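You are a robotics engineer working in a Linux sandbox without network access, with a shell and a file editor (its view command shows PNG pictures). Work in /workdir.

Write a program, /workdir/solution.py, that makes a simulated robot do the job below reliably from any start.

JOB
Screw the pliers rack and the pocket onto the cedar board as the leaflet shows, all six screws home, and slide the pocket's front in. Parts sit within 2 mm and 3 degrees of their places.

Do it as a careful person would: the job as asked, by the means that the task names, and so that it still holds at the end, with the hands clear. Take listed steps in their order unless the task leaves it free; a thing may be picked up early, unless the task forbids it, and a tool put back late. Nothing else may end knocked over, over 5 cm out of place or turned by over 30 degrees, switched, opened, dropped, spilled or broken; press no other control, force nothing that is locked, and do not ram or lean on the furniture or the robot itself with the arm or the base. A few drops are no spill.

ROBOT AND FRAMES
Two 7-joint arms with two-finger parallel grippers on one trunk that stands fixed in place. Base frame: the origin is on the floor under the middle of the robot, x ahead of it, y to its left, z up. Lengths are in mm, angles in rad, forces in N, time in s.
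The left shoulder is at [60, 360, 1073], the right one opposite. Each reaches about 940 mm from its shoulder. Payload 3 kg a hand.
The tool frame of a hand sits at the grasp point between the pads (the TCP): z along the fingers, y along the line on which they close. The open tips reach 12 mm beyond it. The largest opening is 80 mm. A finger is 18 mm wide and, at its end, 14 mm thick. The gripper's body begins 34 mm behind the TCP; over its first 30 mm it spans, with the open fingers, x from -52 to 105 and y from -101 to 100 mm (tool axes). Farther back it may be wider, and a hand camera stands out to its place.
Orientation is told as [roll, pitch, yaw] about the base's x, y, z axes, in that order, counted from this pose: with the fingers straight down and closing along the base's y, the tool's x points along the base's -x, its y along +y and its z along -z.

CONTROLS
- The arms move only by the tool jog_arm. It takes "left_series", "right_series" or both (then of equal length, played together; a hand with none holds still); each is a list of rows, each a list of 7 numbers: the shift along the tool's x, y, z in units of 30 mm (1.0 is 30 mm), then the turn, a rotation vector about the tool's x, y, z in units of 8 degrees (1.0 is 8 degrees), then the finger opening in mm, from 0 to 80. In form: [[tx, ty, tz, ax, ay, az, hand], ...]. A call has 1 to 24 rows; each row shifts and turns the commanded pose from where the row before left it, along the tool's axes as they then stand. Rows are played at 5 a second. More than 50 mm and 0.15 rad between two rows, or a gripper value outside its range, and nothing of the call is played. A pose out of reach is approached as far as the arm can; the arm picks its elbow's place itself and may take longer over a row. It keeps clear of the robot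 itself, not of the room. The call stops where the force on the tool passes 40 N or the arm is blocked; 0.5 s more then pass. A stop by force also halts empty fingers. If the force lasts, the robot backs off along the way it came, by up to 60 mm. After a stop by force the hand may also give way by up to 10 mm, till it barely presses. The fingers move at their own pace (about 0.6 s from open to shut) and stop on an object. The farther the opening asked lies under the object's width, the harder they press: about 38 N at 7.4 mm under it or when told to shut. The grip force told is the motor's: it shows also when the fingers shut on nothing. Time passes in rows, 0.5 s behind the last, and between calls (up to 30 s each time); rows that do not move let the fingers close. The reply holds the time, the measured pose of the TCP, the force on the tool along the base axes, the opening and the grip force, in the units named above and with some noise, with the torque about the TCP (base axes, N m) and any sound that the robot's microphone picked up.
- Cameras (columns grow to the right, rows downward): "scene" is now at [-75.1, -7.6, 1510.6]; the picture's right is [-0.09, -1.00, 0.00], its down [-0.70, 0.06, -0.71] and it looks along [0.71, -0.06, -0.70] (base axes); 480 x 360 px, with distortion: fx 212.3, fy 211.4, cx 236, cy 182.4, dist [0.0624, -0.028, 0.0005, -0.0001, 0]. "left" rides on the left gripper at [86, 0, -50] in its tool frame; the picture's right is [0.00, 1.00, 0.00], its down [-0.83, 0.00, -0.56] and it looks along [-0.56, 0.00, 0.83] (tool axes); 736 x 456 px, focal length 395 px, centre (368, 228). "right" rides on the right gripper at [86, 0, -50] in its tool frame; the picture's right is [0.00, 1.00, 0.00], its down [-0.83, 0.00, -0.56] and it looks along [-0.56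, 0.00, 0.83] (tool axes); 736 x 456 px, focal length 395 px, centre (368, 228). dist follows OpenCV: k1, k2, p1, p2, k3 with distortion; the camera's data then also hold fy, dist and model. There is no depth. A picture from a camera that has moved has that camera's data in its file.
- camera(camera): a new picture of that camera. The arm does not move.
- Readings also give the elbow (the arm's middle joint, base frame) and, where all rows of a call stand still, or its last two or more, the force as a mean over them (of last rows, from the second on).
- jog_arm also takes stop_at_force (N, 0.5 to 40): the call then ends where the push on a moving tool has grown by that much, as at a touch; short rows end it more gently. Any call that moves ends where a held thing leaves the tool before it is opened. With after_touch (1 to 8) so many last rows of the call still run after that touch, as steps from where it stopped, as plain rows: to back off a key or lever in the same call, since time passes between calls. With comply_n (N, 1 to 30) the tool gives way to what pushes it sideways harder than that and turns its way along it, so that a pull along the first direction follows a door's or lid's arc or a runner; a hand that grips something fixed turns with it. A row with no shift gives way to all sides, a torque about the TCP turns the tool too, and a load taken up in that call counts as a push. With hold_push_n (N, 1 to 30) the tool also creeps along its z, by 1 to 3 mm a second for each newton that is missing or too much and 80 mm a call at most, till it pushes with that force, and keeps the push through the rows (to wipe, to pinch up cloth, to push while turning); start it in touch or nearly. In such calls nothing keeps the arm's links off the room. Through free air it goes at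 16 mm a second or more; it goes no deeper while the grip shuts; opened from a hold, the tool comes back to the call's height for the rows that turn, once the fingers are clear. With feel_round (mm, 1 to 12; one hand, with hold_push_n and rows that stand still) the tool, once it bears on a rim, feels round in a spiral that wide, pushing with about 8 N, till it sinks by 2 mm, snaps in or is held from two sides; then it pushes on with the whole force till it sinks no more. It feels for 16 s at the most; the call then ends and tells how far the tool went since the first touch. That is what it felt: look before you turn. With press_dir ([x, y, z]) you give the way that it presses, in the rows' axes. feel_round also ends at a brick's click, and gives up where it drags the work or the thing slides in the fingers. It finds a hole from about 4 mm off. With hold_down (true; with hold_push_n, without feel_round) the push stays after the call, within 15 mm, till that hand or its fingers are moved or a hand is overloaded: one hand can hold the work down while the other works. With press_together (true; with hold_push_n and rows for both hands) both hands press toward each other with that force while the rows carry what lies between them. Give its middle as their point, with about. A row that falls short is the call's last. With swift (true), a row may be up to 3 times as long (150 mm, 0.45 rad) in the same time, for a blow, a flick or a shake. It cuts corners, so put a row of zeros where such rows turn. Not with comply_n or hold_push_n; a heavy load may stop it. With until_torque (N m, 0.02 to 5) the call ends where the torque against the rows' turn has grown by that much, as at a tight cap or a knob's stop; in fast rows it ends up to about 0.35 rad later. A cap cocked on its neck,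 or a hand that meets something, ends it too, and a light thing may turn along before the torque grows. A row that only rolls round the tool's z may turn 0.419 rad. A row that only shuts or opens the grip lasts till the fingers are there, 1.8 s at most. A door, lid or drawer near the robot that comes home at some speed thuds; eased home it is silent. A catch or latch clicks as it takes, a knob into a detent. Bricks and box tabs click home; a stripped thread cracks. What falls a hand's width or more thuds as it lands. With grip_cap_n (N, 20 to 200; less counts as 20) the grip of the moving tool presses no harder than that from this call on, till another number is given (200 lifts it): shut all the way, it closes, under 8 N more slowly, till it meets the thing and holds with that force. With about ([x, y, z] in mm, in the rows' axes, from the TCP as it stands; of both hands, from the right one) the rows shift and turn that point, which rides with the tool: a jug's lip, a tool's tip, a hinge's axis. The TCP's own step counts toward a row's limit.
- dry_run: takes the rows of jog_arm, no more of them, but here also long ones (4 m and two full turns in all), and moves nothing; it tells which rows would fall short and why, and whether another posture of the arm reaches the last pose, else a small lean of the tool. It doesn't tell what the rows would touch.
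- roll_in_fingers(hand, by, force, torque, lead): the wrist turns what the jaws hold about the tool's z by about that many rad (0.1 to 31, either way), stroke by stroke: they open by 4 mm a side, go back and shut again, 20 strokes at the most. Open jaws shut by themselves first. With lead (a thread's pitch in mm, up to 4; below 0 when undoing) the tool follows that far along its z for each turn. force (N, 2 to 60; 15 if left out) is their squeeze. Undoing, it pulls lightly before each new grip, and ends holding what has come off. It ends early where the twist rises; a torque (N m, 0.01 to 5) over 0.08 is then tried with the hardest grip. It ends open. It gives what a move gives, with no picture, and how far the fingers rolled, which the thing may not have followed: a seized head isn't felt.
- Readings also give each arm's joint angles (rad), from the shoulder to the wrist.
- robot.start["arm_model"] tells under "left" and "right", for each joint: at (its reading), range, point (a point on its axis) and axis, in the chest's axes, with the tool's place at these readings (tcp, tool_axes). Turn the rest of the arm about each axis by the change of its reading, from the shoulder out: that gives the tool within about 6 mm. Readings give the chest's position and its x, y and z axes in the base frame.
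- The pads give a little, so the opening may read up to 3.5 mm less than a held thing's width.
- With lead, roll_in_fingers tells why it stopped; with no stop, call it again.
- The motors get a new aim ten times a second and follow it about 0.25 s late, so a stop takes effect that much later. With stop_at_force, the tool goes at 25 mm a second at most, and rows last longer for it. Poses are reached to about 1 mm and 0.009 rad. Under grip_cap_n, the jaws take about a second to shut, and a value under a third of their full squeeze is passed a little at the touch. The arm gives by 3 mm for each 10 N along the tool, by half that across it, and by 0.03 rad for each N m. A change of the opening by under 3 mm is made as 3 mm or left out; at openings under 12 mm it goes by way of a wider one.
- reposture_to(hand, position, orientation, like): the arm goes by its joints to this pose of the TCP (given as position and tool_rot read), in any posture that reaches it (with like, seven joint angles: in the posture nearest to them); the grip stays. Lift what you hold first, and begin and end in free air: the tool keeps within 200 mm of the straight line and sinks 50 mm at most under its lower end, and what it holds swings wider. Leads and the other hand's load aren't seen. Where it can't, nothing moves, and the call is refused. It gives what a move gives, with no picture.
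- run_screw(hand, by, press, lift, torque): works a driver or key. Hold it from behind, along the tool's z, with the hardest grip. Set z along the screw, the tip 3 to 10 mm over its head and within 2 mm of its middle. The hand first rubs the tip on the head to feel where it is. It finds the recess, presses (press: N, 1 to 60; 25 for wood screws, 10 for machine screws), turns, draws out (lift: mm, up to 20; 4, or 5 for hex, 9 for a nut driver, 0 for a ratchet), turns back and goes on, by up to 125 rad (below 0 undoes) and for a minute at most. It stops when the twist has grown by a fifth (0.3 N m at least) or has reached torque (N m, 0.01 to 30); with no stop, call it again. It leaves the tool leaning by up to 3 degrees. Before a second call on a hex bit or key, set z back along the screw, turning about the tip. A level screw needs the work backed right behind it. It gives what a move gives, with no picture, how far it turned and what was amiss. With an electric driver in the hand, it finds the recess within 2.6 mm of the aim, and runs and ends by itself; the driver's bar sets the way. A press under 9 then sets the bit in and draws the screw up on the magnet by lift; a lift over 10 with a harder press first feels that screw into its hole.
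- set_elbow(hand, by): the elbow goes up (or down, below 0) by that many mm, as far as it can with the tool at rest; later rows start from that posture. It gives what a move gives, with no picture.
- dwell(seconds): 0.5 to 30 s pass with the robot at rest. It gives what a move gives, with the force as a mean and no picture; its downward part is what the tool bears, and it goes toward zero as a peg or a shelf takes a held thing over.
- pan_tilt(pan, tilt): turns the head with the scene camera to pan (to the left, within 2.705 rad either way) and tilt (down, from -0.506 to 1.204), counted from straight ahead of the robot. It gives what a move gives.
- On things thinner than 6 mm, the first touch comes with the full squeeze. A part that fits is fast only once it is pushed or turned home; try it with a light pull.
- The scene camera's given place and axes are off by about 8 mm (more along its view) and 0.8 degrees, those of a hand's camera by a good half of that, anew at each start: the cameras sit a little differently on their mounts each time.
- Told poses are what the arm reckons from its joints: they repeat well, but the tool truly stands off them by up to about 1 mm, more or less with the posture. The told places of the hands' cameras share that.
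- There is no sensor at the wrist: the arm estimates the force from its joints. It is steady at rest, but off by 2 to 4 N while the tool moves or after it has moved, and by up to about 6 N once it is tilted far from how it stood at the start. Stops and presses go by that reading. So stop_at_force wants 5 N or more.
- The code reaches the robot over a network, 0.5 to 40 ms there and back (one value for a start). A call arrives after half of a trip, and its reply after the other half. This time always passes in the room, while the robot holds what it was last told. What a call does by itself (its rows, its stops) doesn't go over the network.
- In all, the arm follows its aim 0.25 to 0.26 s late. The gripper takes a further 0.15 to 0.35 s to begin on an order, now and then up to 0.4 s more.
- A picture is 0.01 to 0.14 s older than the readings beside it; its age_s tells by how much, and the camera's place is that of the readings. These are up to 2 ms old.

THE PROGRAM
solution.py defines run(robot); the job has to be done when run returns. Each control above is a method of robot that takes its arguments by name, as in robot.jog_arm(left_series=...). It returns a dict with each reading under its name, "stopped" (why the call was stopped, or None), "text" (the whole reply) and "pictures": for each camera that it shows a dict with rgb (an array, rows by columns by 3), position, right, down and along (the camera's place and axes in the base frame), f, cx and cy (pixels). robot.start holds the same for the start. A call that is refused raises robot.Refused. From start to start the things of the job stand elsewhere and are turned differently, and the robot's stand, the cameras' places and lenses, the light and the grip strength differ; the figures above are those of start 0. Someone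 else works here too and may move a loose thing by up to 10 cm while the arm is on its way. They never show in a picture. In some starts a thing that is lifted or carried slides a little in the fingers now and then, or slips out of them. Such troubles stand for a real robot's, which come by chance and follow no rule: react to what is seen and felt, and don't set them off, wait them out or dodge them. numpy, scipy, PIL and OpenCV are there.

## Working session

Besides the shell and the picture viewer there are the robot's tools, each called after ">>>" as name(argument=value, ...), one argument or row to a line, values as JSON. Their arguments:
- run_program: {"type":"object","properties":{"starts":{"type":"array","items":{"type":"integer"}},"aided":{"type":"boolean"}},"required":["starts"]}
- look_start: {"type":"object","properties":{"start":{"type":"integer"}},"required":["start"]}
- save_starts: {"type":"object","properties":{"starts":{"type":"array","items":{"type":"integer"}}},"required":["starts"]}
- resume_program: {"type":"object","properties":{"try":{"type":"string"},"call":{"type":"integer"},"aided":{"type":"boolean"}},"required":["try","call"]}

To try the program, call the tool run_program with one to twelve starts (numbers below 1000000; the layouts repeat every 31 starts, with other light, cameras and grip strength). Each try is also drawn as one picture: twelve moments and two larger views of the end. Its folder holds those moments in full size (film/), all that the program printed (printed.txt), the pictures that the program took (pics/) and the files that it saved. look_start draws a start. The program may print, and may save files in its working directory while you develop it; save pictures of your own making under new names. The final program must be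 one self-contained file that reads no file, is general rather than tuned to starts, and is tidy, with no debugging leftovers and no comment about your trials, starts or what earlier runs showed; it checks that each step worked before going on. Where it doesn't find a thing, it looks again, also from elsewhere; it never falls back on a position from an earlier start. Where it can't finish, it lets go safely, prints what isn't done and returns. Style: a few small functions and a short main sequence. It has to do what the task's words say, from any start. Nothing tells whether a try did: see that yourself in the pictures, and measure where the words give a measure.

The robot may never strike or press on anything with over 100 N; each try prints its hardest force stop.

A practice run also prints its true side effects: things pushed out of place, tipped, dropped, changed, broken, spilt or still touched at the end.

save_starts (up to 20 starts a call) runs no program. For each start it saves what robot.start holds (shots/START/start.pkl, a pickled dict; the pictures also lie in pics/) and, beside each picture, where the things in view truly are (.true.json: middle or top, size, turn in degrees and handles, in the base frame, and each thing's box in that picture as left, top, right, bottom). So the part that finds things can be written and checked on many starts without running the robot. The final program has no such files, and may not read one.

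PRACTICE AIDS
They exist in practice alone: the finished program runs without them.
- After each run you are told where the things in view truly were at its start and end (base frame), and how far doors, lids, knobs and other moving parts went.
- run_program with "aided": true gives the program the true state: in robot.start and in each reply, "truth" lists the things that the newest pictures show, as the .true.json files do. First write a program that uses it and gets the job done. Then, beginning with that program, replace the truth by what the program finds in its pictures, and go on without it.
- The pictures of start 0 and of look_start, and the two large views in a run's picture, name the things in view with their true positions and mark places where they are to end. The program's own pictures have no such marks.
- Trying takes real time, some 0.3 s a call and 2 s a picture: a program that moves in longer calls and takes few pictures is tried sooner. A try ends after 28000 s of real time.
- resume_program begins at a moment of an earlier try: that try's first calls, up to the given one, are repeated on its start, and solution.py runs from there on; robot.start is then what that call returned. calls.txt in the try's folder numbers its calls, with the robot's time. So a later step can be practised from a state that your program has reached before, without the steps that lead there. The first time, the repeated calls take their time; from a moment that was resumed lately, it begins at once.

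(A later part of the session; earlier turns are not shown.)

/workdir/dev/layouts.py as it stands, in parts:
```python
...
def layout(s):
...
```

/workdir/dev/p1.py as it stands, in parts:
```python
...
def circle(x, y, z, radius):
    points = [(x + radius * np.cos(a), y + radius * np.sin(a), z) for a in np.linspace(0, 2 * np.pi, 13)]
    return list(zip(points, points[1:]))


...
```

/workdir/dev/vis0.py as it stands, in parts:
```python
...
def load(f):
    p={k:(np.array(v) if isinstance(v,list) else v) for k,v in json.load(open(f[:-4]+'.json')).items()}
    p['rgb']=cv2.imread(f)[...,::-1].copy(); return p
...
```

View /workdir/pics/m.png

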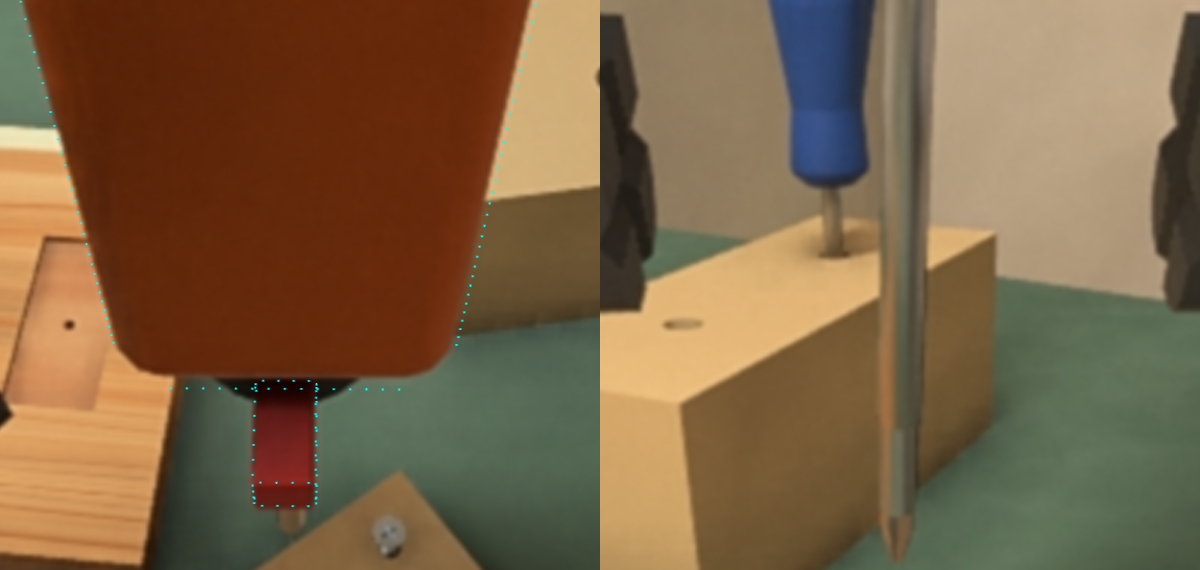

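```bash
cd /workdir; ls; ls dev runs; cat dev/p1.py
```

```text
dev
pics
runs
shots
solution.py
start0
survey.py
dev:
ba.py
cal_run.py
fixed21.pkl
kin.py
last.py
layouts.py
lib0.py
mont.py
p1.py
tv.py
vis0.py

runs:
002_start1
004_start0
005_start0
006_start21
007_start21
008_start21
009_start21
010_start21
011_start21
012_start4
"""Builds the holder board of the leaflet: pliers rack, pocket and the pocket's front.

Poses are 4x4 matrices in the base frame (mm, rad). A part's frame lies in the middle of its
underside with x along its length; the board's x runs from the rack to the pocket.
"""
import itertools

import cv2
import numpy as np
from numpy.linalg import inv, norm
from scipy.optimize import least_squares
from scipy.spatial.transform import Rotation

TABLE = 740.0
QUARTER = np.pi / 2
UP = np.array([0.0, 0.0, 1.0])
DOWN = np.diag([-1.0, 1.0, -1.0, 1.0])


class Setback(Exception):
    """A step has not worked."""


# ---------------------------------------------------------------- poses

def frame(x=0.0, y=0.0, z=0.0, yaw=0.0, pitch=0.0, roll=0.0):
    pose = np.eye(4)
    pose[:3, :3] = Rotation.from_euler('xyz', [roll, pitch, yaw]).as_matrix()
    pose[:3, 3] = x, y, z
    return pose


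def hand_at(point, yaw=0.0, tilt=0.0):
    """Tool pose with the fingers down, turned by yaw and leaning forward by tilt."""
    return frame(*point, yaw, -tilt) @ DOWN


def apply(pose, points):
    return np.asarray(points, float) @ pose[:3, :3].T + pose[:3, 3]


def raised(pose, height):
    return frame(z=height) @ pose


def yaw_of(pose):
    return np.arctan2(-pose[0, 1], pose[1, 1])


def wrap(angle):
    return (angle + np.pi) % (2 * np.pi) - np.pi


def apart(a, b):
    """Distance and angle between two poses."""
    return norm(a[:3, 3] - b[:3, 3]), Rotation.from_matrix(a[:3, :3].T @ b[:3, :3]).magnitude()


# ---------------------------------------------------------------- shapes of the things

def box(length, width, top, x=0.0, y=0.0, bottom=0.0):
    return np.array([[x - length / 2, y - width / 2, bottom], [x + length / 2, y + width / 2, top]])


def corners(solid):
    return np.array(list(itertools.product(*solid.T)))


def outline(solid):
    return [(a, b) for a, b in itertools.combinations(corners(solid), 2) if (a != b).sum() == 1]


def circle(x, y, z, radius):
    points = [(x + radius * np.cos(a), y + radius * np.sin(a), z) for a in np.linspace(0, 2 * np.pi, 13)]
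    return list(zip(points, points[1:]))


class Shape:
    """A thing's edges as points with directions, the boxes it fills, and its hue."""

    def __init__(self, name, solids, lines, hue=None, spacing=3.0):
        self.name, self.solids, self.hue = name, solids, hue
        self.bounds = np.array([np.min(solids, axis=(0, 1)), np.max(solids, axis=(0, 1))])
        self.size = self.bounds[1] - self.bounds[0]
        points, directions = [], []
        for a, b in np.array(lines, float):
            count = max(1, int(norm(b - a) / spacing))
            points += [a + (b - a) * (i + 0.5) / count for i in range(count)]
            directions += [(b - a) / norm(b - a)] * count
        self.points, self.directions = np.array(points), np.array(directions)


def plain_shape(name, solid, hue, holes=(), radius=4.2):
    rims = [line for x in holes for line in circle(x, 0, solid[1, 2], radius)]
    return Shape(name, [solid], outline(solid) + rims, hue)


def board_shape():
    recesses = [box(33, 73, 19, x, bottom=16) for x in (-145, -5)]
    recesses += [box(27, 57, 19, x, bottom=16) for x in (66, 146)]
    solids = [box(360, 140, 16)]
    for low, high in recesses:
        x, width = (low[0] + high[0]) / 2, high[0] - low[0]
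        solids += [box(width + 8, 4, 19, x, y) for y in (low[1] - 2, high[1] + 2)]
        solids += [box(4, 2 * high[1], 19, side) for side in (low[0] - 2, high[0] + 2)]
    solids += [box(360, 30, 19, y=y) for y in (-55, 55)] + [box(16, 140, 19, x) for x in (-172, 172)]
    lines = [line for solid in [box(360, 140, 19)] + recesses for line in outline(solid)]
    return Shape('board', solids, lines, spacing=5.0)


def block_shape():
    body, groove = box(56, 26, 20), box(56, 6.3, 15.8, y=-9.85, bottom=9.2)
    solids = [box(56, 26, 9.2), box(56, 26, 20, bottom=15.8), box(56, 19.7, 20, y=3.15)]
    notch = [(a, b) for a, b in outline(groove) if a[1] > -12 or a[2] == b[2]]
    return Shape('grooved block', solids, outline(body) + notch + circle(0, 0, 20, 4.2), (0.8, 0.35), 2.0)


def front_shape():
    plate, lip = box(56, 65, 5, x=-5), box(10, 65, 20, x=28)
    return Shape('pocket front', [plate, lip], outline(plate) + outline(lip), (0.42, 0.0))


def driver_shape():
    """The electric driver from its tip up, with the red end of its bar toward -x."""
    body, bar = box(42, 42, 220, bottom=112), box(14, 8, 106, x=-22, bottom=98)
    flanks = [((-16.5, y, 118), (-16.5, y, 214)) for y in (-20.8, 20.8)]
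    foot = [((-20.3, -15, 114.5), (-20.3, 15, 114.5))]
    return Shape('driver', [body + [[2, 2, 2], [-2, -2, 0]], bar], flanks + foot + outline(bar), spacing=2.0)


BOARD, BLOCK, FRONT, DRIVER = board_shape(), block_shape(), front_shape(), driver_shape()
SPACER = plain_shape('spacer', box(72, 32, 20), (0.8, -0.05), holes=[20])
BAR = plain_shape('pliers bar', box(186, 24, 14), (0.42, 0.0), holes=[-70, 70])
STAND = plain_shape('screw stand', box(90, 60, 28), (0.58, 0.2))
HOLDER = plain_shape('tool block', box(190, 70, 70), (0.55, 0.2))
PILOTS = np.array([[-145, 20, 16], [-5, 20, 16], [66, 0, 16], [146, 0, 16]], float)


# ---------------------------------------------------------------- pictures

def nominal_mount():
    mount, lean = np.eye(4), np.arctan2(0.5613, 0.8277)
    mount[:3] = [[0, -np.cos(lean), -np.sin(lean), 86], [1, 0, 0, 0], [0, -np.sin(lean), np.cos(lean), -50]]
    return mount


def told_camera(picture):
    camera = np.eye(4)
    camera[:3, :3] = Rotation.from_matrix(np.column_stack([picture[k] for k in ('right', 'down', 'along')])).as_matrix()
    camera[:3, 3] = picture['position']
    return camera


class View:
    """A picture of a hand's camera, with the things that are known to hide parts of it."""

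    def __init__(self, picture, tool, mount, opening):
        self.tool, self.mount, self.focal = tool, mount, picture['f']
        self.centre = np.array([picture['cx'], picture['cy']]) - 0.5
        self.image = cv2.GaussianBlur(np.asarray(picture['rgb'], np.float32), (0, 0), 0.7)
        self.screens = [(tool, [box(24, 34, 14, y=side * (opening / 2 + 15), bottom=-40) for side in (-1, 1)])]

    @property
    def camera(self):
        return self.tool @ self.mount

    def project(self, points):
        local = apply(inv(self.camera), points)
        return self.centre + self.focal * local[..., :2] / np.maximum(local[..., 2:], 1.0)

    def on_plane(self, pixels, height):
        """The points at that height which these pixels show."""
        flat = (np.asarray(pixels, float) - self.centre) / self.focal
        rays = np.concatenate([flat, np.ones_like(flat[..., :1])], -1) @ self.camera[:3, :3].T
        return self.camera[:3, 3] + rays * (height - self.camera[2, 3]) / np.minimum(rays[..., 2:], -0.05)

    def sample(self, pixels):
        pixels = pixels.astype(np.float32)
        return cv2.remap(self.image, pixels[..., 0], pixels[..., 1], cv2.INTER_LINEAR, borderMode=cv2.BORDER_REPLICATE)

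    def shows(self, points, own=()):
        """Which of these points lie in the picture with nothing known in front of them."""
        pixels = self.project(points)
        seen = np.all((pixels > 4) & (pixels < np.array(self.image.shape[1::-1]) - 5), axis=-1)
        for pose, solids in [*self.screens, *own]:
            eye = apply(inv(pose), self.camera[:3, 3])
            rays = apply(inv(pose), points) - eye + 1e-9
            for low, high in solids:
                a, b = (low + 0.2 - eye) / rays, (high - 0.2 - eye) / rays
                seen &= np.minimum(a, b).max(-1).clip(0) > np.minimum(np.maximum(a, b).min(-1), 1)
        return seen

    def from_above(self, pose, half, step):
        """The plane z = 0 of pose as a picture (rows along its x), and the points of its pixels."""
        x, y = np.meshgrid(*[np.arange(-h, h + step / 2, step) for h in np.broadcast_to(half, 2)], indexing='ij')
        points = apply(pose, np.stack([x, y, 0 * x], -1))
        return self.sample(self.project(points)), points


def hues(rgb):
    """Red against green and green against blue, whatever the brightness."""
    return -np.diff(np.log(np.asarray(rgb) + 6.0), axis=-1)


def edge_profiles(view, shape, pose, free, reach):
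    """For each visible edge point: the contrast along its normal, and how a change of pose shifts it."""
    seen = view.shows(apply(pose, shape.points), [(pose, shape.solids)])
    if seen.sum() < 10:
        raise Setback(f'the {shape.name} is not in view')
    points = shape.points[seen]
    pixels = view.project(apply(pose, points))
    along = view.project(apply(pose, points + 0.5 * shape.directions[seen])) - pixels
    normals = along[:, ::-1] * [-1, 1] / (norm(along, axis=1, keepdims=True) + 1e-9)
    units = {name: 1.0 if name in 'xyz' else 2 / shape.size.max() for name in free}
    middle = frame(*shape.bounds.mean(0))

    def changed(change):
        return pose @ middle @ frame(**{n: c * units[n] for n, c in zip(free, change)}) @ inv(middle)

    shifts = np.stack([((view.project(apply(changed(0.1 * e), points)) - pixels) * normals).sum(1) / 0.1
                       for e in np.eye(len(free))], axis=1)
    span = int(2 * min(np.abs(shifts).sum(1).max() * reach, 150)) + 10
    line = pixels[:, None] + normals[:, None] * (np.arange(-span, span + 1) / 2)[:, None]
    colour = sum(view.sample(line + side * normals[:, None, ::-1] * [-1, 1]) for side in (-1, 0, 1)) / 3
    slope = norm(colour[:, 2:] - colour[:, :-2], axis=2)
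    return slope / (norm(colour[:, span], axis=1, keepdims=True) + 60), shifts, changed


def search_pose(view, shape, pose, free, reach):
    """The pose, within reach (mm), at which the most edges of the shape meet contrast."""
    contrast, shifts, changed = edge_profiles(view, shape, pose, free, reach)
    count = int(np.clip(reach * np.abs(shifts).max() / 1.5, 3, 12))
    width = max(1.0, reach * np.abs(shifts).max() / count)
    merit = cv2.dilate(contrast / (contrast + 0.04), np.ones((1, 2 * int(width / 1.5) + 1)))
    merit = cv2.GaussianBlur(merit, (0, 1), width)
    changes = np.array(list(itertools.product(np.linspace(-reach, reach, 2 * count + 1), repeat=len(free))), np.float32)
    some = np.arange(0, len(shifts), 1 + len(shifts) // 220)
    columns = (2 * changes @ shifts[some].T.astype(np.float32) + merit.shape[1] / 2).astype(np.int32)
    return changed(changes[merit[some, columns.clip(0, merit.shape[1] - 1)].sum(1).argmax()])


def refine_pose(view, shape, pose, free, window):
    """One least-squares step onto the nearest edges; also gives the share of edge points that met one."""
    contrast, shifts, changed = edge_profiles(view, shape, pose, free, 0)
    offsets = (np.arange(contrast.shape[1]) - contrast.shape[1] // 2) / 2
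    left, mid, right = contrast[:, :-2], contrast[:, 1:-1], contrast[:, 2:]
    peaks = (mid >= left) & (mid > right) & (np.abs(offsets[1:-1]) <= window)
    best = (mid * peaks / (1 + (offsets[1:-1] / window) ** 2)).argmax(1)
    left, mid, right, peaks = (a[np.arange(len(best)), best] for a in (left, mid, right, peaks))
    gaps = offsets[1:-1][best] + peaks * (right - left) / 4 / (2 * mid - left - right + 1e-9)
    trust, change = peaks * mid / (mid + 0.04), np.zeros(len(free))
    for _ in range(6):
        weights = trust / (1 + ((gaps - shifts @ change) / (window / 3)) ** 2)
        change = np.linalg.solve((shifts.T * weights) @ shifts + 0.3 * np.eye(len(free)), shifts.T @ (weights * gaps))
    return changed(change), np.mean(peaks & (mid > 0.018) & (np.abs(gaps - shifts @ change) < 1.0))


ON_TABLE = ('x', 'y', 'yaw')
ANYHOW = ('x', 'y', 'z', 'yaw', 'pitch', 'roll')


def fit(view, shape, pose, reach=4.0, free=ON_TABLE, fine=None):
    """Lays the shape's edges onto the picture, starting at pose. Gives the pose and the match (0 to 1)."""
    while reach > 1.0:
        pose = search_pose(view, shape, pose, free, reach)
        reach /= 3.5
    for window in (3.0, 2.0, 1.5):
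        pose, match = refine_pose(view, shape, pose, fine or free, window)
    return pose, match
```

```bash
cd /workdir; cat dev/lib0.py; cat dev/tv.py; cat dev/ba.py; cat dev/layouts.py; cat dev/last.py; cat dev/mont.py
```

```text
import numpy as np, cv2, pickle
from scipy.spatial.transform import Rotation as Rot
DOWN = np.diag([-1.0, 1.0, -1.0])
def rotz(a): return Rot.from_euler('z', a).as_matrix()
def ori(yaw=0., pitch=0., roll=0.): return Rot.from_euler('xyz', [roll, pitch, yaw]).as_matrix() @ DOWN
class Arm:
    def __init__(s, robot, side, state):
        s.robot, s.side, s.state = robot, side, state
        s.grip = state[side+'_opening']
    @property
    def p(s): return np.array(s.state[s.side+'_position'], float)
    @property
    def R(s): return Rot.from_euler('xyz', s.state[s.side+'_tool_rot']).as_matrix() @ DOWN
    @property
    def F(s): return np.array(s.state[s.side+'_wrist_force'], float)
    def take(s, r):
        s.state.update({k:v for k,v in r.items()}); return r
    def jog(s, rows, **kw):
        return s.take(s.robot.jog_arm(**{s.side+'_series': [[float(v) for v in r] for r in rows]}, **kw))
    def rows(s, p, R, step=40., turn=.12):
        p0, R0 = s.p, s.R
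        w = Rot.from_matrix(R0.T @ R).as_rotvec()
        n = int(max(1, np.ceil(np.linalg.norm(p-p0)/step), np.ceil(np.linalg.norm(w)/turn)))
        out = []
        for i in range(n):
            Ri = R0 @ Rot.from_rotvec(w*i/n).as_matrix()
            out.append([*(Ri.T @ (p-p0)/n/30), *(w/n/np.radians(8)), s.grip])
        return out
    def move(s, p, R=None, step=40., **kw):
        p = np.array(p, float); R = s.R if R is None else R
        rows = s.rows(p, R, step)
        for i in range(0, len(rows), 24):
            r = s.jog(rows[i:i+24], **kw)
            if r['stopped']: print('stopped', r['stopped']); break
        return r
    def hand(s, w, n=3, **kw):
        s.grip = w
        return s.jog([[0]*6+[w]]*n, **kw)
    def look(s):
        r = s.robot.camera(camera=s.side); s.last=r
        return r['pictures'][s.side]
    def aim(s, target, dist, yaw=0., pitch=0.):
        R = ori(yaw, pitch)
        cam = np.array(target,float) - dist * (R @ [-.561, 0, .828])
        return s.move(cam - R @ [86,0,-50], R)
def both(L, R, pl, pr, Rl=None, Rr=None, step=40., **kw):
    Rl = L.R if Rl is None else Rl; Rr = R.R if Rr is None else Rr
    n = max(len(L.rows(np.array(pl,float), Rl, step)), len(R.rows(np.array(pr,float), Rr, step)))
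    def rows(A,p,Q):
        p0, R0 = A.p, A.R; w = Rot.from_matrix(R0.T @ Q).as_rotvec()
        return [[float(v) for v in [*((R0 @ Rot.from_rotvec(w*i/n).as_matrix()).T @ (p-p0)/n/30), *(w/n/np.radians(8)), A.grip]] for i in range(n)]
    r = L.take(L.robot.jog_arm(left_series=rows(L,np.array(pl,float),Rl), right_series=rows(R,np.array(pr,float),Rr), **kw))
    return r
def brief(A, tag='', r=None):
    s=A.state
    print(tag, A.side, 't', s['time'], A.p, s[A.side+'_tool_rot'], 'F', A.F, 'T', s[A.side+'_torque'], 'open', s[A.side+'_opening'], s[A.side+'_finger_force'], s['stopped'], flush=True)
    if r is not None:
        for l in r['text'].split('\n'):
            if not l.startswith(('left','right','chest','head','time')): print('    >',l)
import sys; sys.path.insert(0,'/workdir/dev')
import json,time
exec(open('/workdir/dev/p1.py').read())
from mont import mont
def loadpic(f):
    p={k:(np.array(v) if isinstance(v,list) else v) for k,v in json.load(open(f[:-4]+'.json')).items()}
    p['rgb']=cv2.imread(f)[...,::-1].copy(); return p
def mk(p,x,opening=80):
    x=np.array(x,float); D=np.eye(4); D[:3,3]=x[:3]; D[:3,:3]=Rotation.from_rotvec(x[3:6]/200).as_matrix()
    return View(p,told_camera(p)@inv(nominal_mount()),nominal_mount()@D,opening)
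C21={'right':[-2.08,1.7,0.09,-0.48,-0.52,-1.24],'left':[0.75,0.66,-4.17,-0.53,-0.88,0.91]}
def draw(v,items,s=1,crop=None):
    im=cv2.resize(v.image.clip(0,255).astype(np.uint8),None,fx=s,fy=s,interpolation=cv2.INTER_CUBIC)
    for sh,T in items:
        P=apply(T,sh.points); P=P[v.shows(P,[(T,sh.solids)])]
        for u in v.project(P): cv2.circle(im,tuple(((u+.5)*s*16-8).astype(int)),8,(0,255,255),-1,cv2.LINE_AA,4)
    if crop: im=im[crop[1]*s:crop[3]*s,crop[0]*s:crop[2]*s]
    return im
def desc(T):
    return np.round(T[:3,3],2).tolist(),np.degrees(Rotation.from_matrix(T[:3,:3]).as_euler('xyz')).round(2).tolist()
import sys; sys.path.insert(0,'/workdir/dev')
from vis0 import *; import pickle
from scipy.optimize import least_squares
from scipy.spatial.transform import Rotation as Rot
S=pickle.load(open(sys.argv[1],'rb'))
c=np.array([753,-1.]); a=np.radians(-96)
H=np.array([[-152,24],[-12,24],[60,3],[142,3.]])
Hw=np.c_[c+H@np.array([[np.cos(a),np.sin(a)],[-np.sin(a),np.cos(a)]]),[756]*4]
def dot(p,X,w=30):
    uv=proj(p,X)
    if not(15<uv[0]<720 and 15<uv[1]<380): return
    s=6
    im=ortho(p,X,0,X[2],w,w,s).astype(np.float32)[...,0]
    sc=cv2.GaussianBlur(im,(0,0),1.0*s)/(1+cv2.erode(cv2.morphologyEx(cv2.GaussianBlur(im,(0,0),.5*s),cv2.MORPH_CLOSE,np.ones((5*s,5*s))),np.ones((3,3))))
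    sc2=sc.copy(); m=3*s; sc2[:m]=sc2[-m:]=1; sc2[:,:m]=sc2[:,-m:]=1
    # roundness via hessian determinant
    g=cv2.GaussianBlur(np.log(im.clip(0)+10),(0,0),1.0*s)
    xx=cv2.Sobel(g,-1,2,0);yy=cv2.Sobel(g,-1,0,2);xy=cv2.Sobel(g,-1,1,1)
    e=(xx+yy)/2-np.sqrt(((xx-yy)/2)**2+xy**2); e[:m]=e[-m:]=0;e[:,:m]=e[:,-m:]=0
    j,i=np.unravel_index(e.argmax(),e.shape)
    if e.max()*s*s/4<0.05: return
    pt=im[j-m:j+m+1,i-m:i+m+1]; bg=np.median(pt); wg=np.clip(bg*.8-pt,0,None)
    jj,ii=np.mgrid[-m:m+1,-m:m+1]; wg*=(jj**2+ii**2<m*m)
    i=i+(wg*ii).sum()/wg.sum(); j=j+(wg*jj).sum()/wg.sum()
    return proj(p,X+[(i+.5)/s-w/2,w/2-(j+.5)/s,0])
def fix(p,x):
    M=np.array([p['right'],p['down'],p['along']]).T
    M2=M@Rot.from_rotvec(x[3:6]/200).as_matrix()
    q=dict(p); q.update(position=p['position']+M@x[:3],right=M2[:,0],down=M2[:,1],along=M2[:,2],f=p['f']*(1+x[6]/200),cx=p['cx']-.5,cy=p['cy']-.5); return q
cal={}
for side in ['right','left']:
    V=[s for s in S if s[0].startswith(side)]
    obs=[(k,h,dot(s[1],Hw[h])) for k,s in enumerate(V) for h in range(4)]; obs=[o for o in obs if o[2] is not None]
    for usef in [0,1]:
        def f(x):
            xx=x[:7].copy(); xx[6]*=usef
            C=[fix(s[1],xx) for s in V]; X=Hw+x[7:].reshape(4,3)
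            return np.concatenate([(unproj(C[k],uv,X[h,2])-X[h])[:2] for k,h,uv in obs]+[x[:7]*.003])
        r=least_squares(f,np.zeros(19),loss='soft_l1',f_scale=.3)
        X=Hw+r.x[7:].reshape(4,3)
        print(side,len(obs),r.x[:7].round(2),'med',np.median(abs(r.fun)).round(3)); print(X.round(2).tolist())
        u=(X[1]-X[0])[:2]; u/=np.linalg.norm(u); print('  rel',np.round([[(x-X[0])[:2]@u,(x-X[0])[:2]@[-u[1],u[0]]] for x in X],2).tolist(),np.degrees(np.arctan2(u[1],u[0])))
        if not usef:
            cal[side]=r.x[:7]*[1,1,1,1,1,1,0]
            e=r.fun[:-7].reshape(-1,2)
            for k in range(len(V)): print('   ',k,[(h,e[i].round(2).tolist()) for i,(kk,h,_) in enumerate(obs) if kk==k])
out={}
for s in S:
    side='right' if s[0].startswith('right') or s[0]=='bar' else 'left'
    out[s[0]]=fix(s[1],cal[side])
pickle.dump(out,open('/workdir/dev/fixed21.pkl','wb'))
import json,glob,re,numpy as np,pickle
def layout(s):
    T={}
    for ss in [s,s+31]:
      for c in ['scene','left','right']:
        try: d=json.load(open(f'/workdir/shots/{ss}/pics/000_{c}.true.json'))
        except: continue
        for t in d['things']: T[(t['name'],tuple(t['centre']))]=t
    out={}
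    for (n,c),t in T.items():
        if 'yaw' in t: out.setdefault(n,[]).append((c[0],c[1],t['yaw']))
    if 'screw stand' not in out:
        w=np.array(out['wood screw']); out['screw stand']=[(*w[:,:2].mean(0),w[0,2])]
    return out
import sys,glob,cv2,numpy as np
sys.path.insert(0,'/workdir/dev')
from mont import mont
run=glob.glob(f'/workdir/runs/{sys.argv[1]}_*')[0]
fs=sorted(f for f in glob.glob(run+'/pics/*.png') if '/000_' not in f)
sel=[fs[int(i)] for i in sys.argv[2:]] if len(sys.argv)>2 else fs
print(len(fs),[f.split('/')[-1] for f in sel])
mont([cv2.imread(f)[...,::-1] for f in sel],'/workdir/pics/m.png',cols=2 if len(sel)>1 else 1)
import pickle,sys,numpy as np,cv2
def mont(ims,out,cols=2,rot=True):
    h=max(i.shape[0] for i in ims); w=max(i.shape[1] for i in ims)
    rows=(len(ims)+cols-1)//cols
    W=np.zeros((h*rows,w*cols,3),np.uint8)
    for k,m in enumerate(ims):
        if rot: m=m[::-1,::-1]
        W[k//cols*h:k//cols*h+m.shape[0],k%cols*w:k%cols*w+m.shape[1]]=m
    cv2.imwrite(out,W[...,::-1])
if __name__=='__main__':
    S={s[0]:s[1] for s in pickle.load(open(sys.argv[1],'rb'))}
    mont([S[t]['rgb'] for t in sys.argv[3:]],sys.argv[2])
```

View /workdir/start0/pics/000_scene.png

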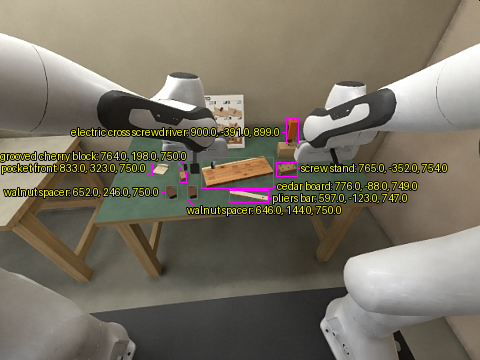

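```bash
cd /workdir; ls runs/006_start21/pics | head -60; ls runs/005_start0/pics; cat dev/kin.py; python3 -c "
import sys; sys.path.insert(0,'dev')
from layouts import *
for s in range(31):
    L=layout(s)
    print(s,{k:[tuple(int(round(x)) for x in t) for t in v] for k,v in L.items() if k!='wood screw'})
" | head -3; python3 - <<'E'
import pickle
d=pickle.load(open('/workdir/shots/0/start.pkl','rb'))
print(d.keys()); print(d['pictures'].keys()); print({k:v for k,v in d['pictures']['scene'].items() if k!='rgb'})
print({k:v for k,v in d['pictures']['left'].items() if k!='rgb'})
E
```

```text
000_left.json
000_left.png
000_right.json
000_right.png
000_scene.json
000_scene.png
006_right.json
006_right.png
009_right.json
009_right.png
013_right.json
013_right.png
016_right.json
016_right.png
020_right.json
020_right.png
023_right.json
023_right.png
027_right.json
027_right.png
030_right.json
030_right.png
034_right.json
034_right.png
037_right.json
037_right.png
041_right.json
041_right.png
044_right.json
044_right.png
048_right.json
048_right.png
055_left.json
055_left.png
059_left.json
059_left.png
062_left.json
062_left.png
066_left.json
066_left.png
069_left.json
069_left.png
073_left.json
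073_left.png
076_left.json
076_left.png
080_left.json
080_left.png
084_left.json
084_left.png
087_left.json
087_left.png
091_left.json
091_left.png
094_left.json
094_left.png
098_left.json
098_left.png
101_left.json
101_left.png
000_left.json
000_left.png
000_right.json
000_right.png
000_scene.json
000_scene.png
005_right.json
005_right.png
007_right.json
007_right.png
011_right.json
011_right.png
013_right.json
013_right.png
015_right.json
015_right.png
018_right.json
018_right.png
022_right.json
022_right.png
024_right.json
024_right.png
028_right.json
028_right.png
033_left.json
033_left.png
035_left.json
035_left.png
039_left.json
039_left.png
041_left.json
041_left.png
044_left.json
044_left.png
046_left.json
046_left.png
048_left.json
048_left.png
051_left.json
051_left.png
import numpy as np, pickle
from scipy.spatial.transform import Rotation as Rot
from scipy.optimize import least_squares
d=pickle.load(open('/workdir/shots/0/start.pkl','rb'))
AM=d['arm_model']; CH=np.array(d['chest position'])
DOWN=np.diag([-1.,1,-1])
def ori(yaw=0., pitch=0., roll=0.): return Rot.from_euler('xyz', [roll, pitch, yaw]).as_matrix() @ DOWN
def fk(side,q):
    m=AM[side]; R=np.eye(3); t=np.zeros(3); pts=[]
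    for i in range(7):
        a=np.array(m['axis'][i]); a/=np.linalg.norm(a); p=np.array(m['point'][i])
        pts.append(R@p+t+CH)
        Ri=Rot.from_rotvec(a*(q[i]-m['at'][i])).as_matrix()
        t=t+R@(p-Ri@p); R=R@Ri
    return R@np.array(m['tcp'])+t+CH, R@np.array(m['tool_axes']).T, pts
def ik(side,p,R,q0=None):
    m=AM[side]; rg=np.array(m['range']); q0=np.array(m['at'] if q0 is None else q0)
    def f(q):
        pp,RR,_=fk(side,q); return np.r_[pp-p,300*Rot.from_matrix(R.T@RR).as_rotvec(),0.05*(q-q0)]
    r=least_squares(f,np.clip(q0,rg[:,0]+1e-3,rg[:,1]-1e-3),bounds=(rg[:,0],rg[:,1]))
    return r.x,np.linalg.norm(r.fun[:6])
0 {'cedar board': [(776, -88, -78)], 'walnut spacer': [(646, 144, -168), (652, 246, -154)], 'pliers bar': [(597, -123, -110)], 'grooved cherry block': [(914, 144, 165), (764, 198, 14)], 'pocket front': [(833, 323, -112)], 'screw stand': [(765, -352, -78)], 'electric cross screwdriver': [(900, -391, -95)]}
1 {'cedar board': [(805, -62, -75)], 'walnut spacer': [(619, 209, 174), (651, 310, 167)], 'pliers bar': [(610, -64, -61)], 'grooved cherry block': [(920, 215, -176), (752, 275, 36)], 'pocket front': [(881, 375, -146)], 'screw stand': [(576, -267, -104)], 'electric cross screwdriver': [(811, -373, -69)]}
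2 {'cedar board': [(775, 50, -85)], 'walnut spacer': [(635, 308, 171), (628, 381, -166)], 'pliers bar': [(604, 122, -102)], 'grooved cherry block': [(839, 293, 162), (880, 387, -25)], 'pocket front': [(736, 446, -130)], 'screw stand': [(680, -255, -111)], 'electric cross screwdriver': [(928, -256, -77)], 'cross screwdriver': [(947, -338, -77)]}
dict_keys(['stopped', 'text', 'time', 'left_position', 'left_tool_rot', 'left_wrist_force', 'left_torque', 'left_opening', 'left_finger_force', 'left_joint angles', 'left_elbow', 'right_position', 'right_tool_rot', 'right_wrist_force', 'right_torque', 'right_opening', 'right_finger_force', 'right_joint angles', 'right_elbow', 'chest position', 'chest axes', 'head pan, tilt', 'pictures', 'arm_model'])
dict_keys(['scene', 'right', 'left'])
{'position': array([ -75.1,   -7.6, 1510.6]), 'right': array([-0.0852, -0.9964,  0.    ]), 'down': array([-0.6974,  0.0597, -0.7142]), 'along': array([ 0.7116, -0.0609, -0.7   ]), 'f': 212.3, 'cx': 236.0, 'cy': 182.4, 'fy': 211.4, 'dist': array([ 0.0624, -0.028 ,  0.0005, -0.0001,  0.    ]), 'model': 'radial', 'age_s': 0.043}
{'position': array([ 394.1,   71.6, 1094.6]), 'right': array([-8.e-04,  1.e+00,  5.e-04]), 'down': array([8.277e-01, 4.000e-04, 5.613e-01]), 'along': array([ 5.613e-01,  8.000e-04, -8.277e-01]), 'f': 394.9, 'cx': 368.0, 'cy': 228.0, 'age_s': 0.029}Exception ignored on flushing sys.stdout:
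BrokenPipeError: [Errno 32] Broken pipe
```

```bash
cd /workdir; python3 dev/last.py 005 0 3 9 11 13 15
```

```text
17 ['005_right.png', '013_right.png', '033_left.png', '039_left.png', '044_left.png', '048_left.png']
```

View /workdir/pics/m.png

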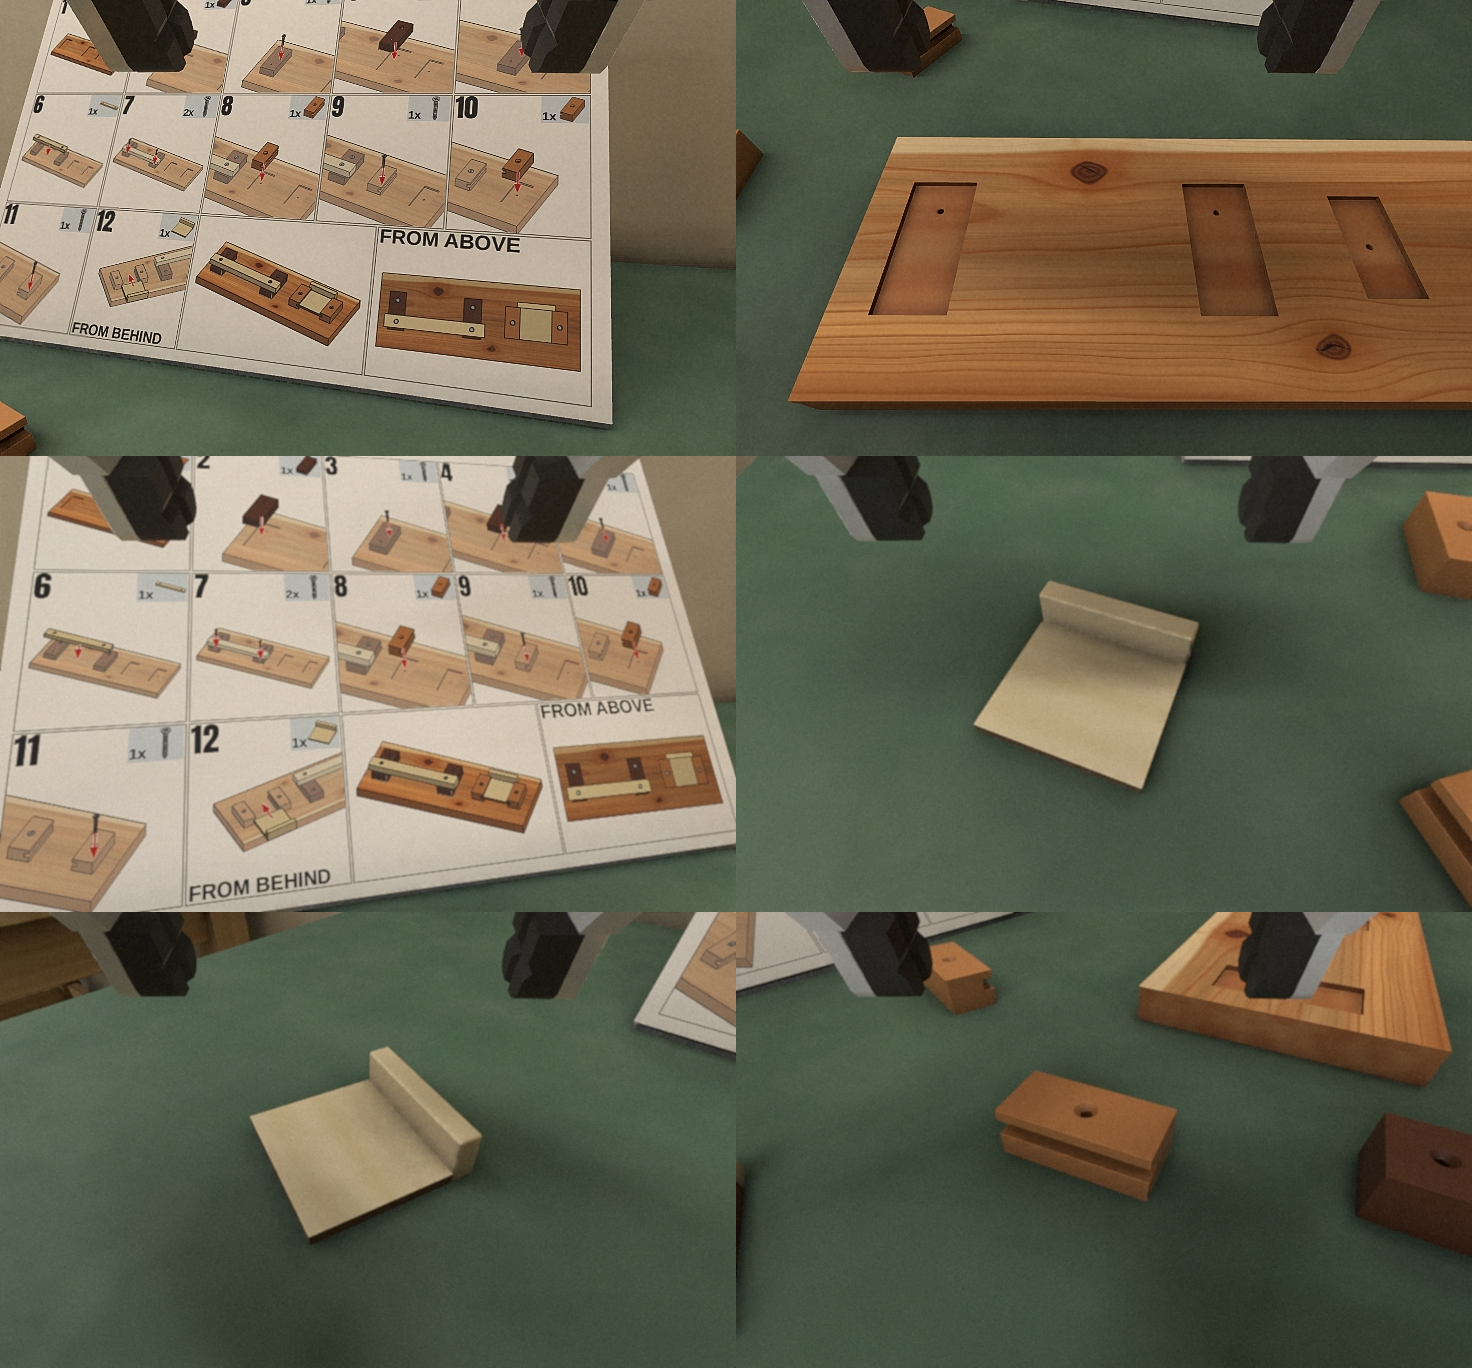

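```bash
cd /workdir; python3 - <<'E'
import sys; sys.path.insert(0,'dev')
from layouts import *
import numpy as np, cv2
ims=[]
for s in range(31):
    L=layout(s)
    im=np.full((300,520,3),255,np.uint8)
    def px(x,y): return (int((560-y)/2.2),int((1060-x)/2.2))
    sz={'cedar board':(360,140),'walnut spacer':(72,32),'pliers bar':(186,24),'grooved cherry block':(56,26),'pocket front':(66,65),'screw stand':(90,60),'electric cross screwdriver':(42,42),'cross screwdriver':(20,20)}
    col={'cedar board':(60,120,220),'walnut spacer':(20,40,90),'pliers bar':(120,180,180),'grooved cherry block':(40,40,200),'pocket front':(200,150,0),'screw stand':(0,150,0),'electric cross screwdriver':(0,0,0),'cross screwdriver':(255,0,0)}
    for k,v in L.items():
        if k not in sz: continue
        for x,y,a in v:
            a=np.radians(a); l,w=sz[k]
            P=[px(x+c*l/2*np.cos(a)-d*w/2*np.sin(a),y+c*l/2*np.sin(a)+d*w/2*np.cos(a)) for c,d in[(1,1),(1,-1),(-1,-1),(-1,1)]]
            cv2.polylines(im,[np.array(P)],True,col[k],2)
    for sy in (360,-360): cv2.circle(im,px(60,sy),int(780/2.2),(200,200,200),1)
    cv2.putText(im,str(s),(5,20),0,.7,(0,0,0),2); cv2.rectangle(im,(0,0),(519,299),(0,0,0))
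    ims.append(im[:260])
ims+= [ims[0]*0]
cv2.imwrite('pics/lay.png',np.vstack([np.hstack(ims[i:i+4]) for i in range(0,32,4)]))
E
```

```text
(no output)
```

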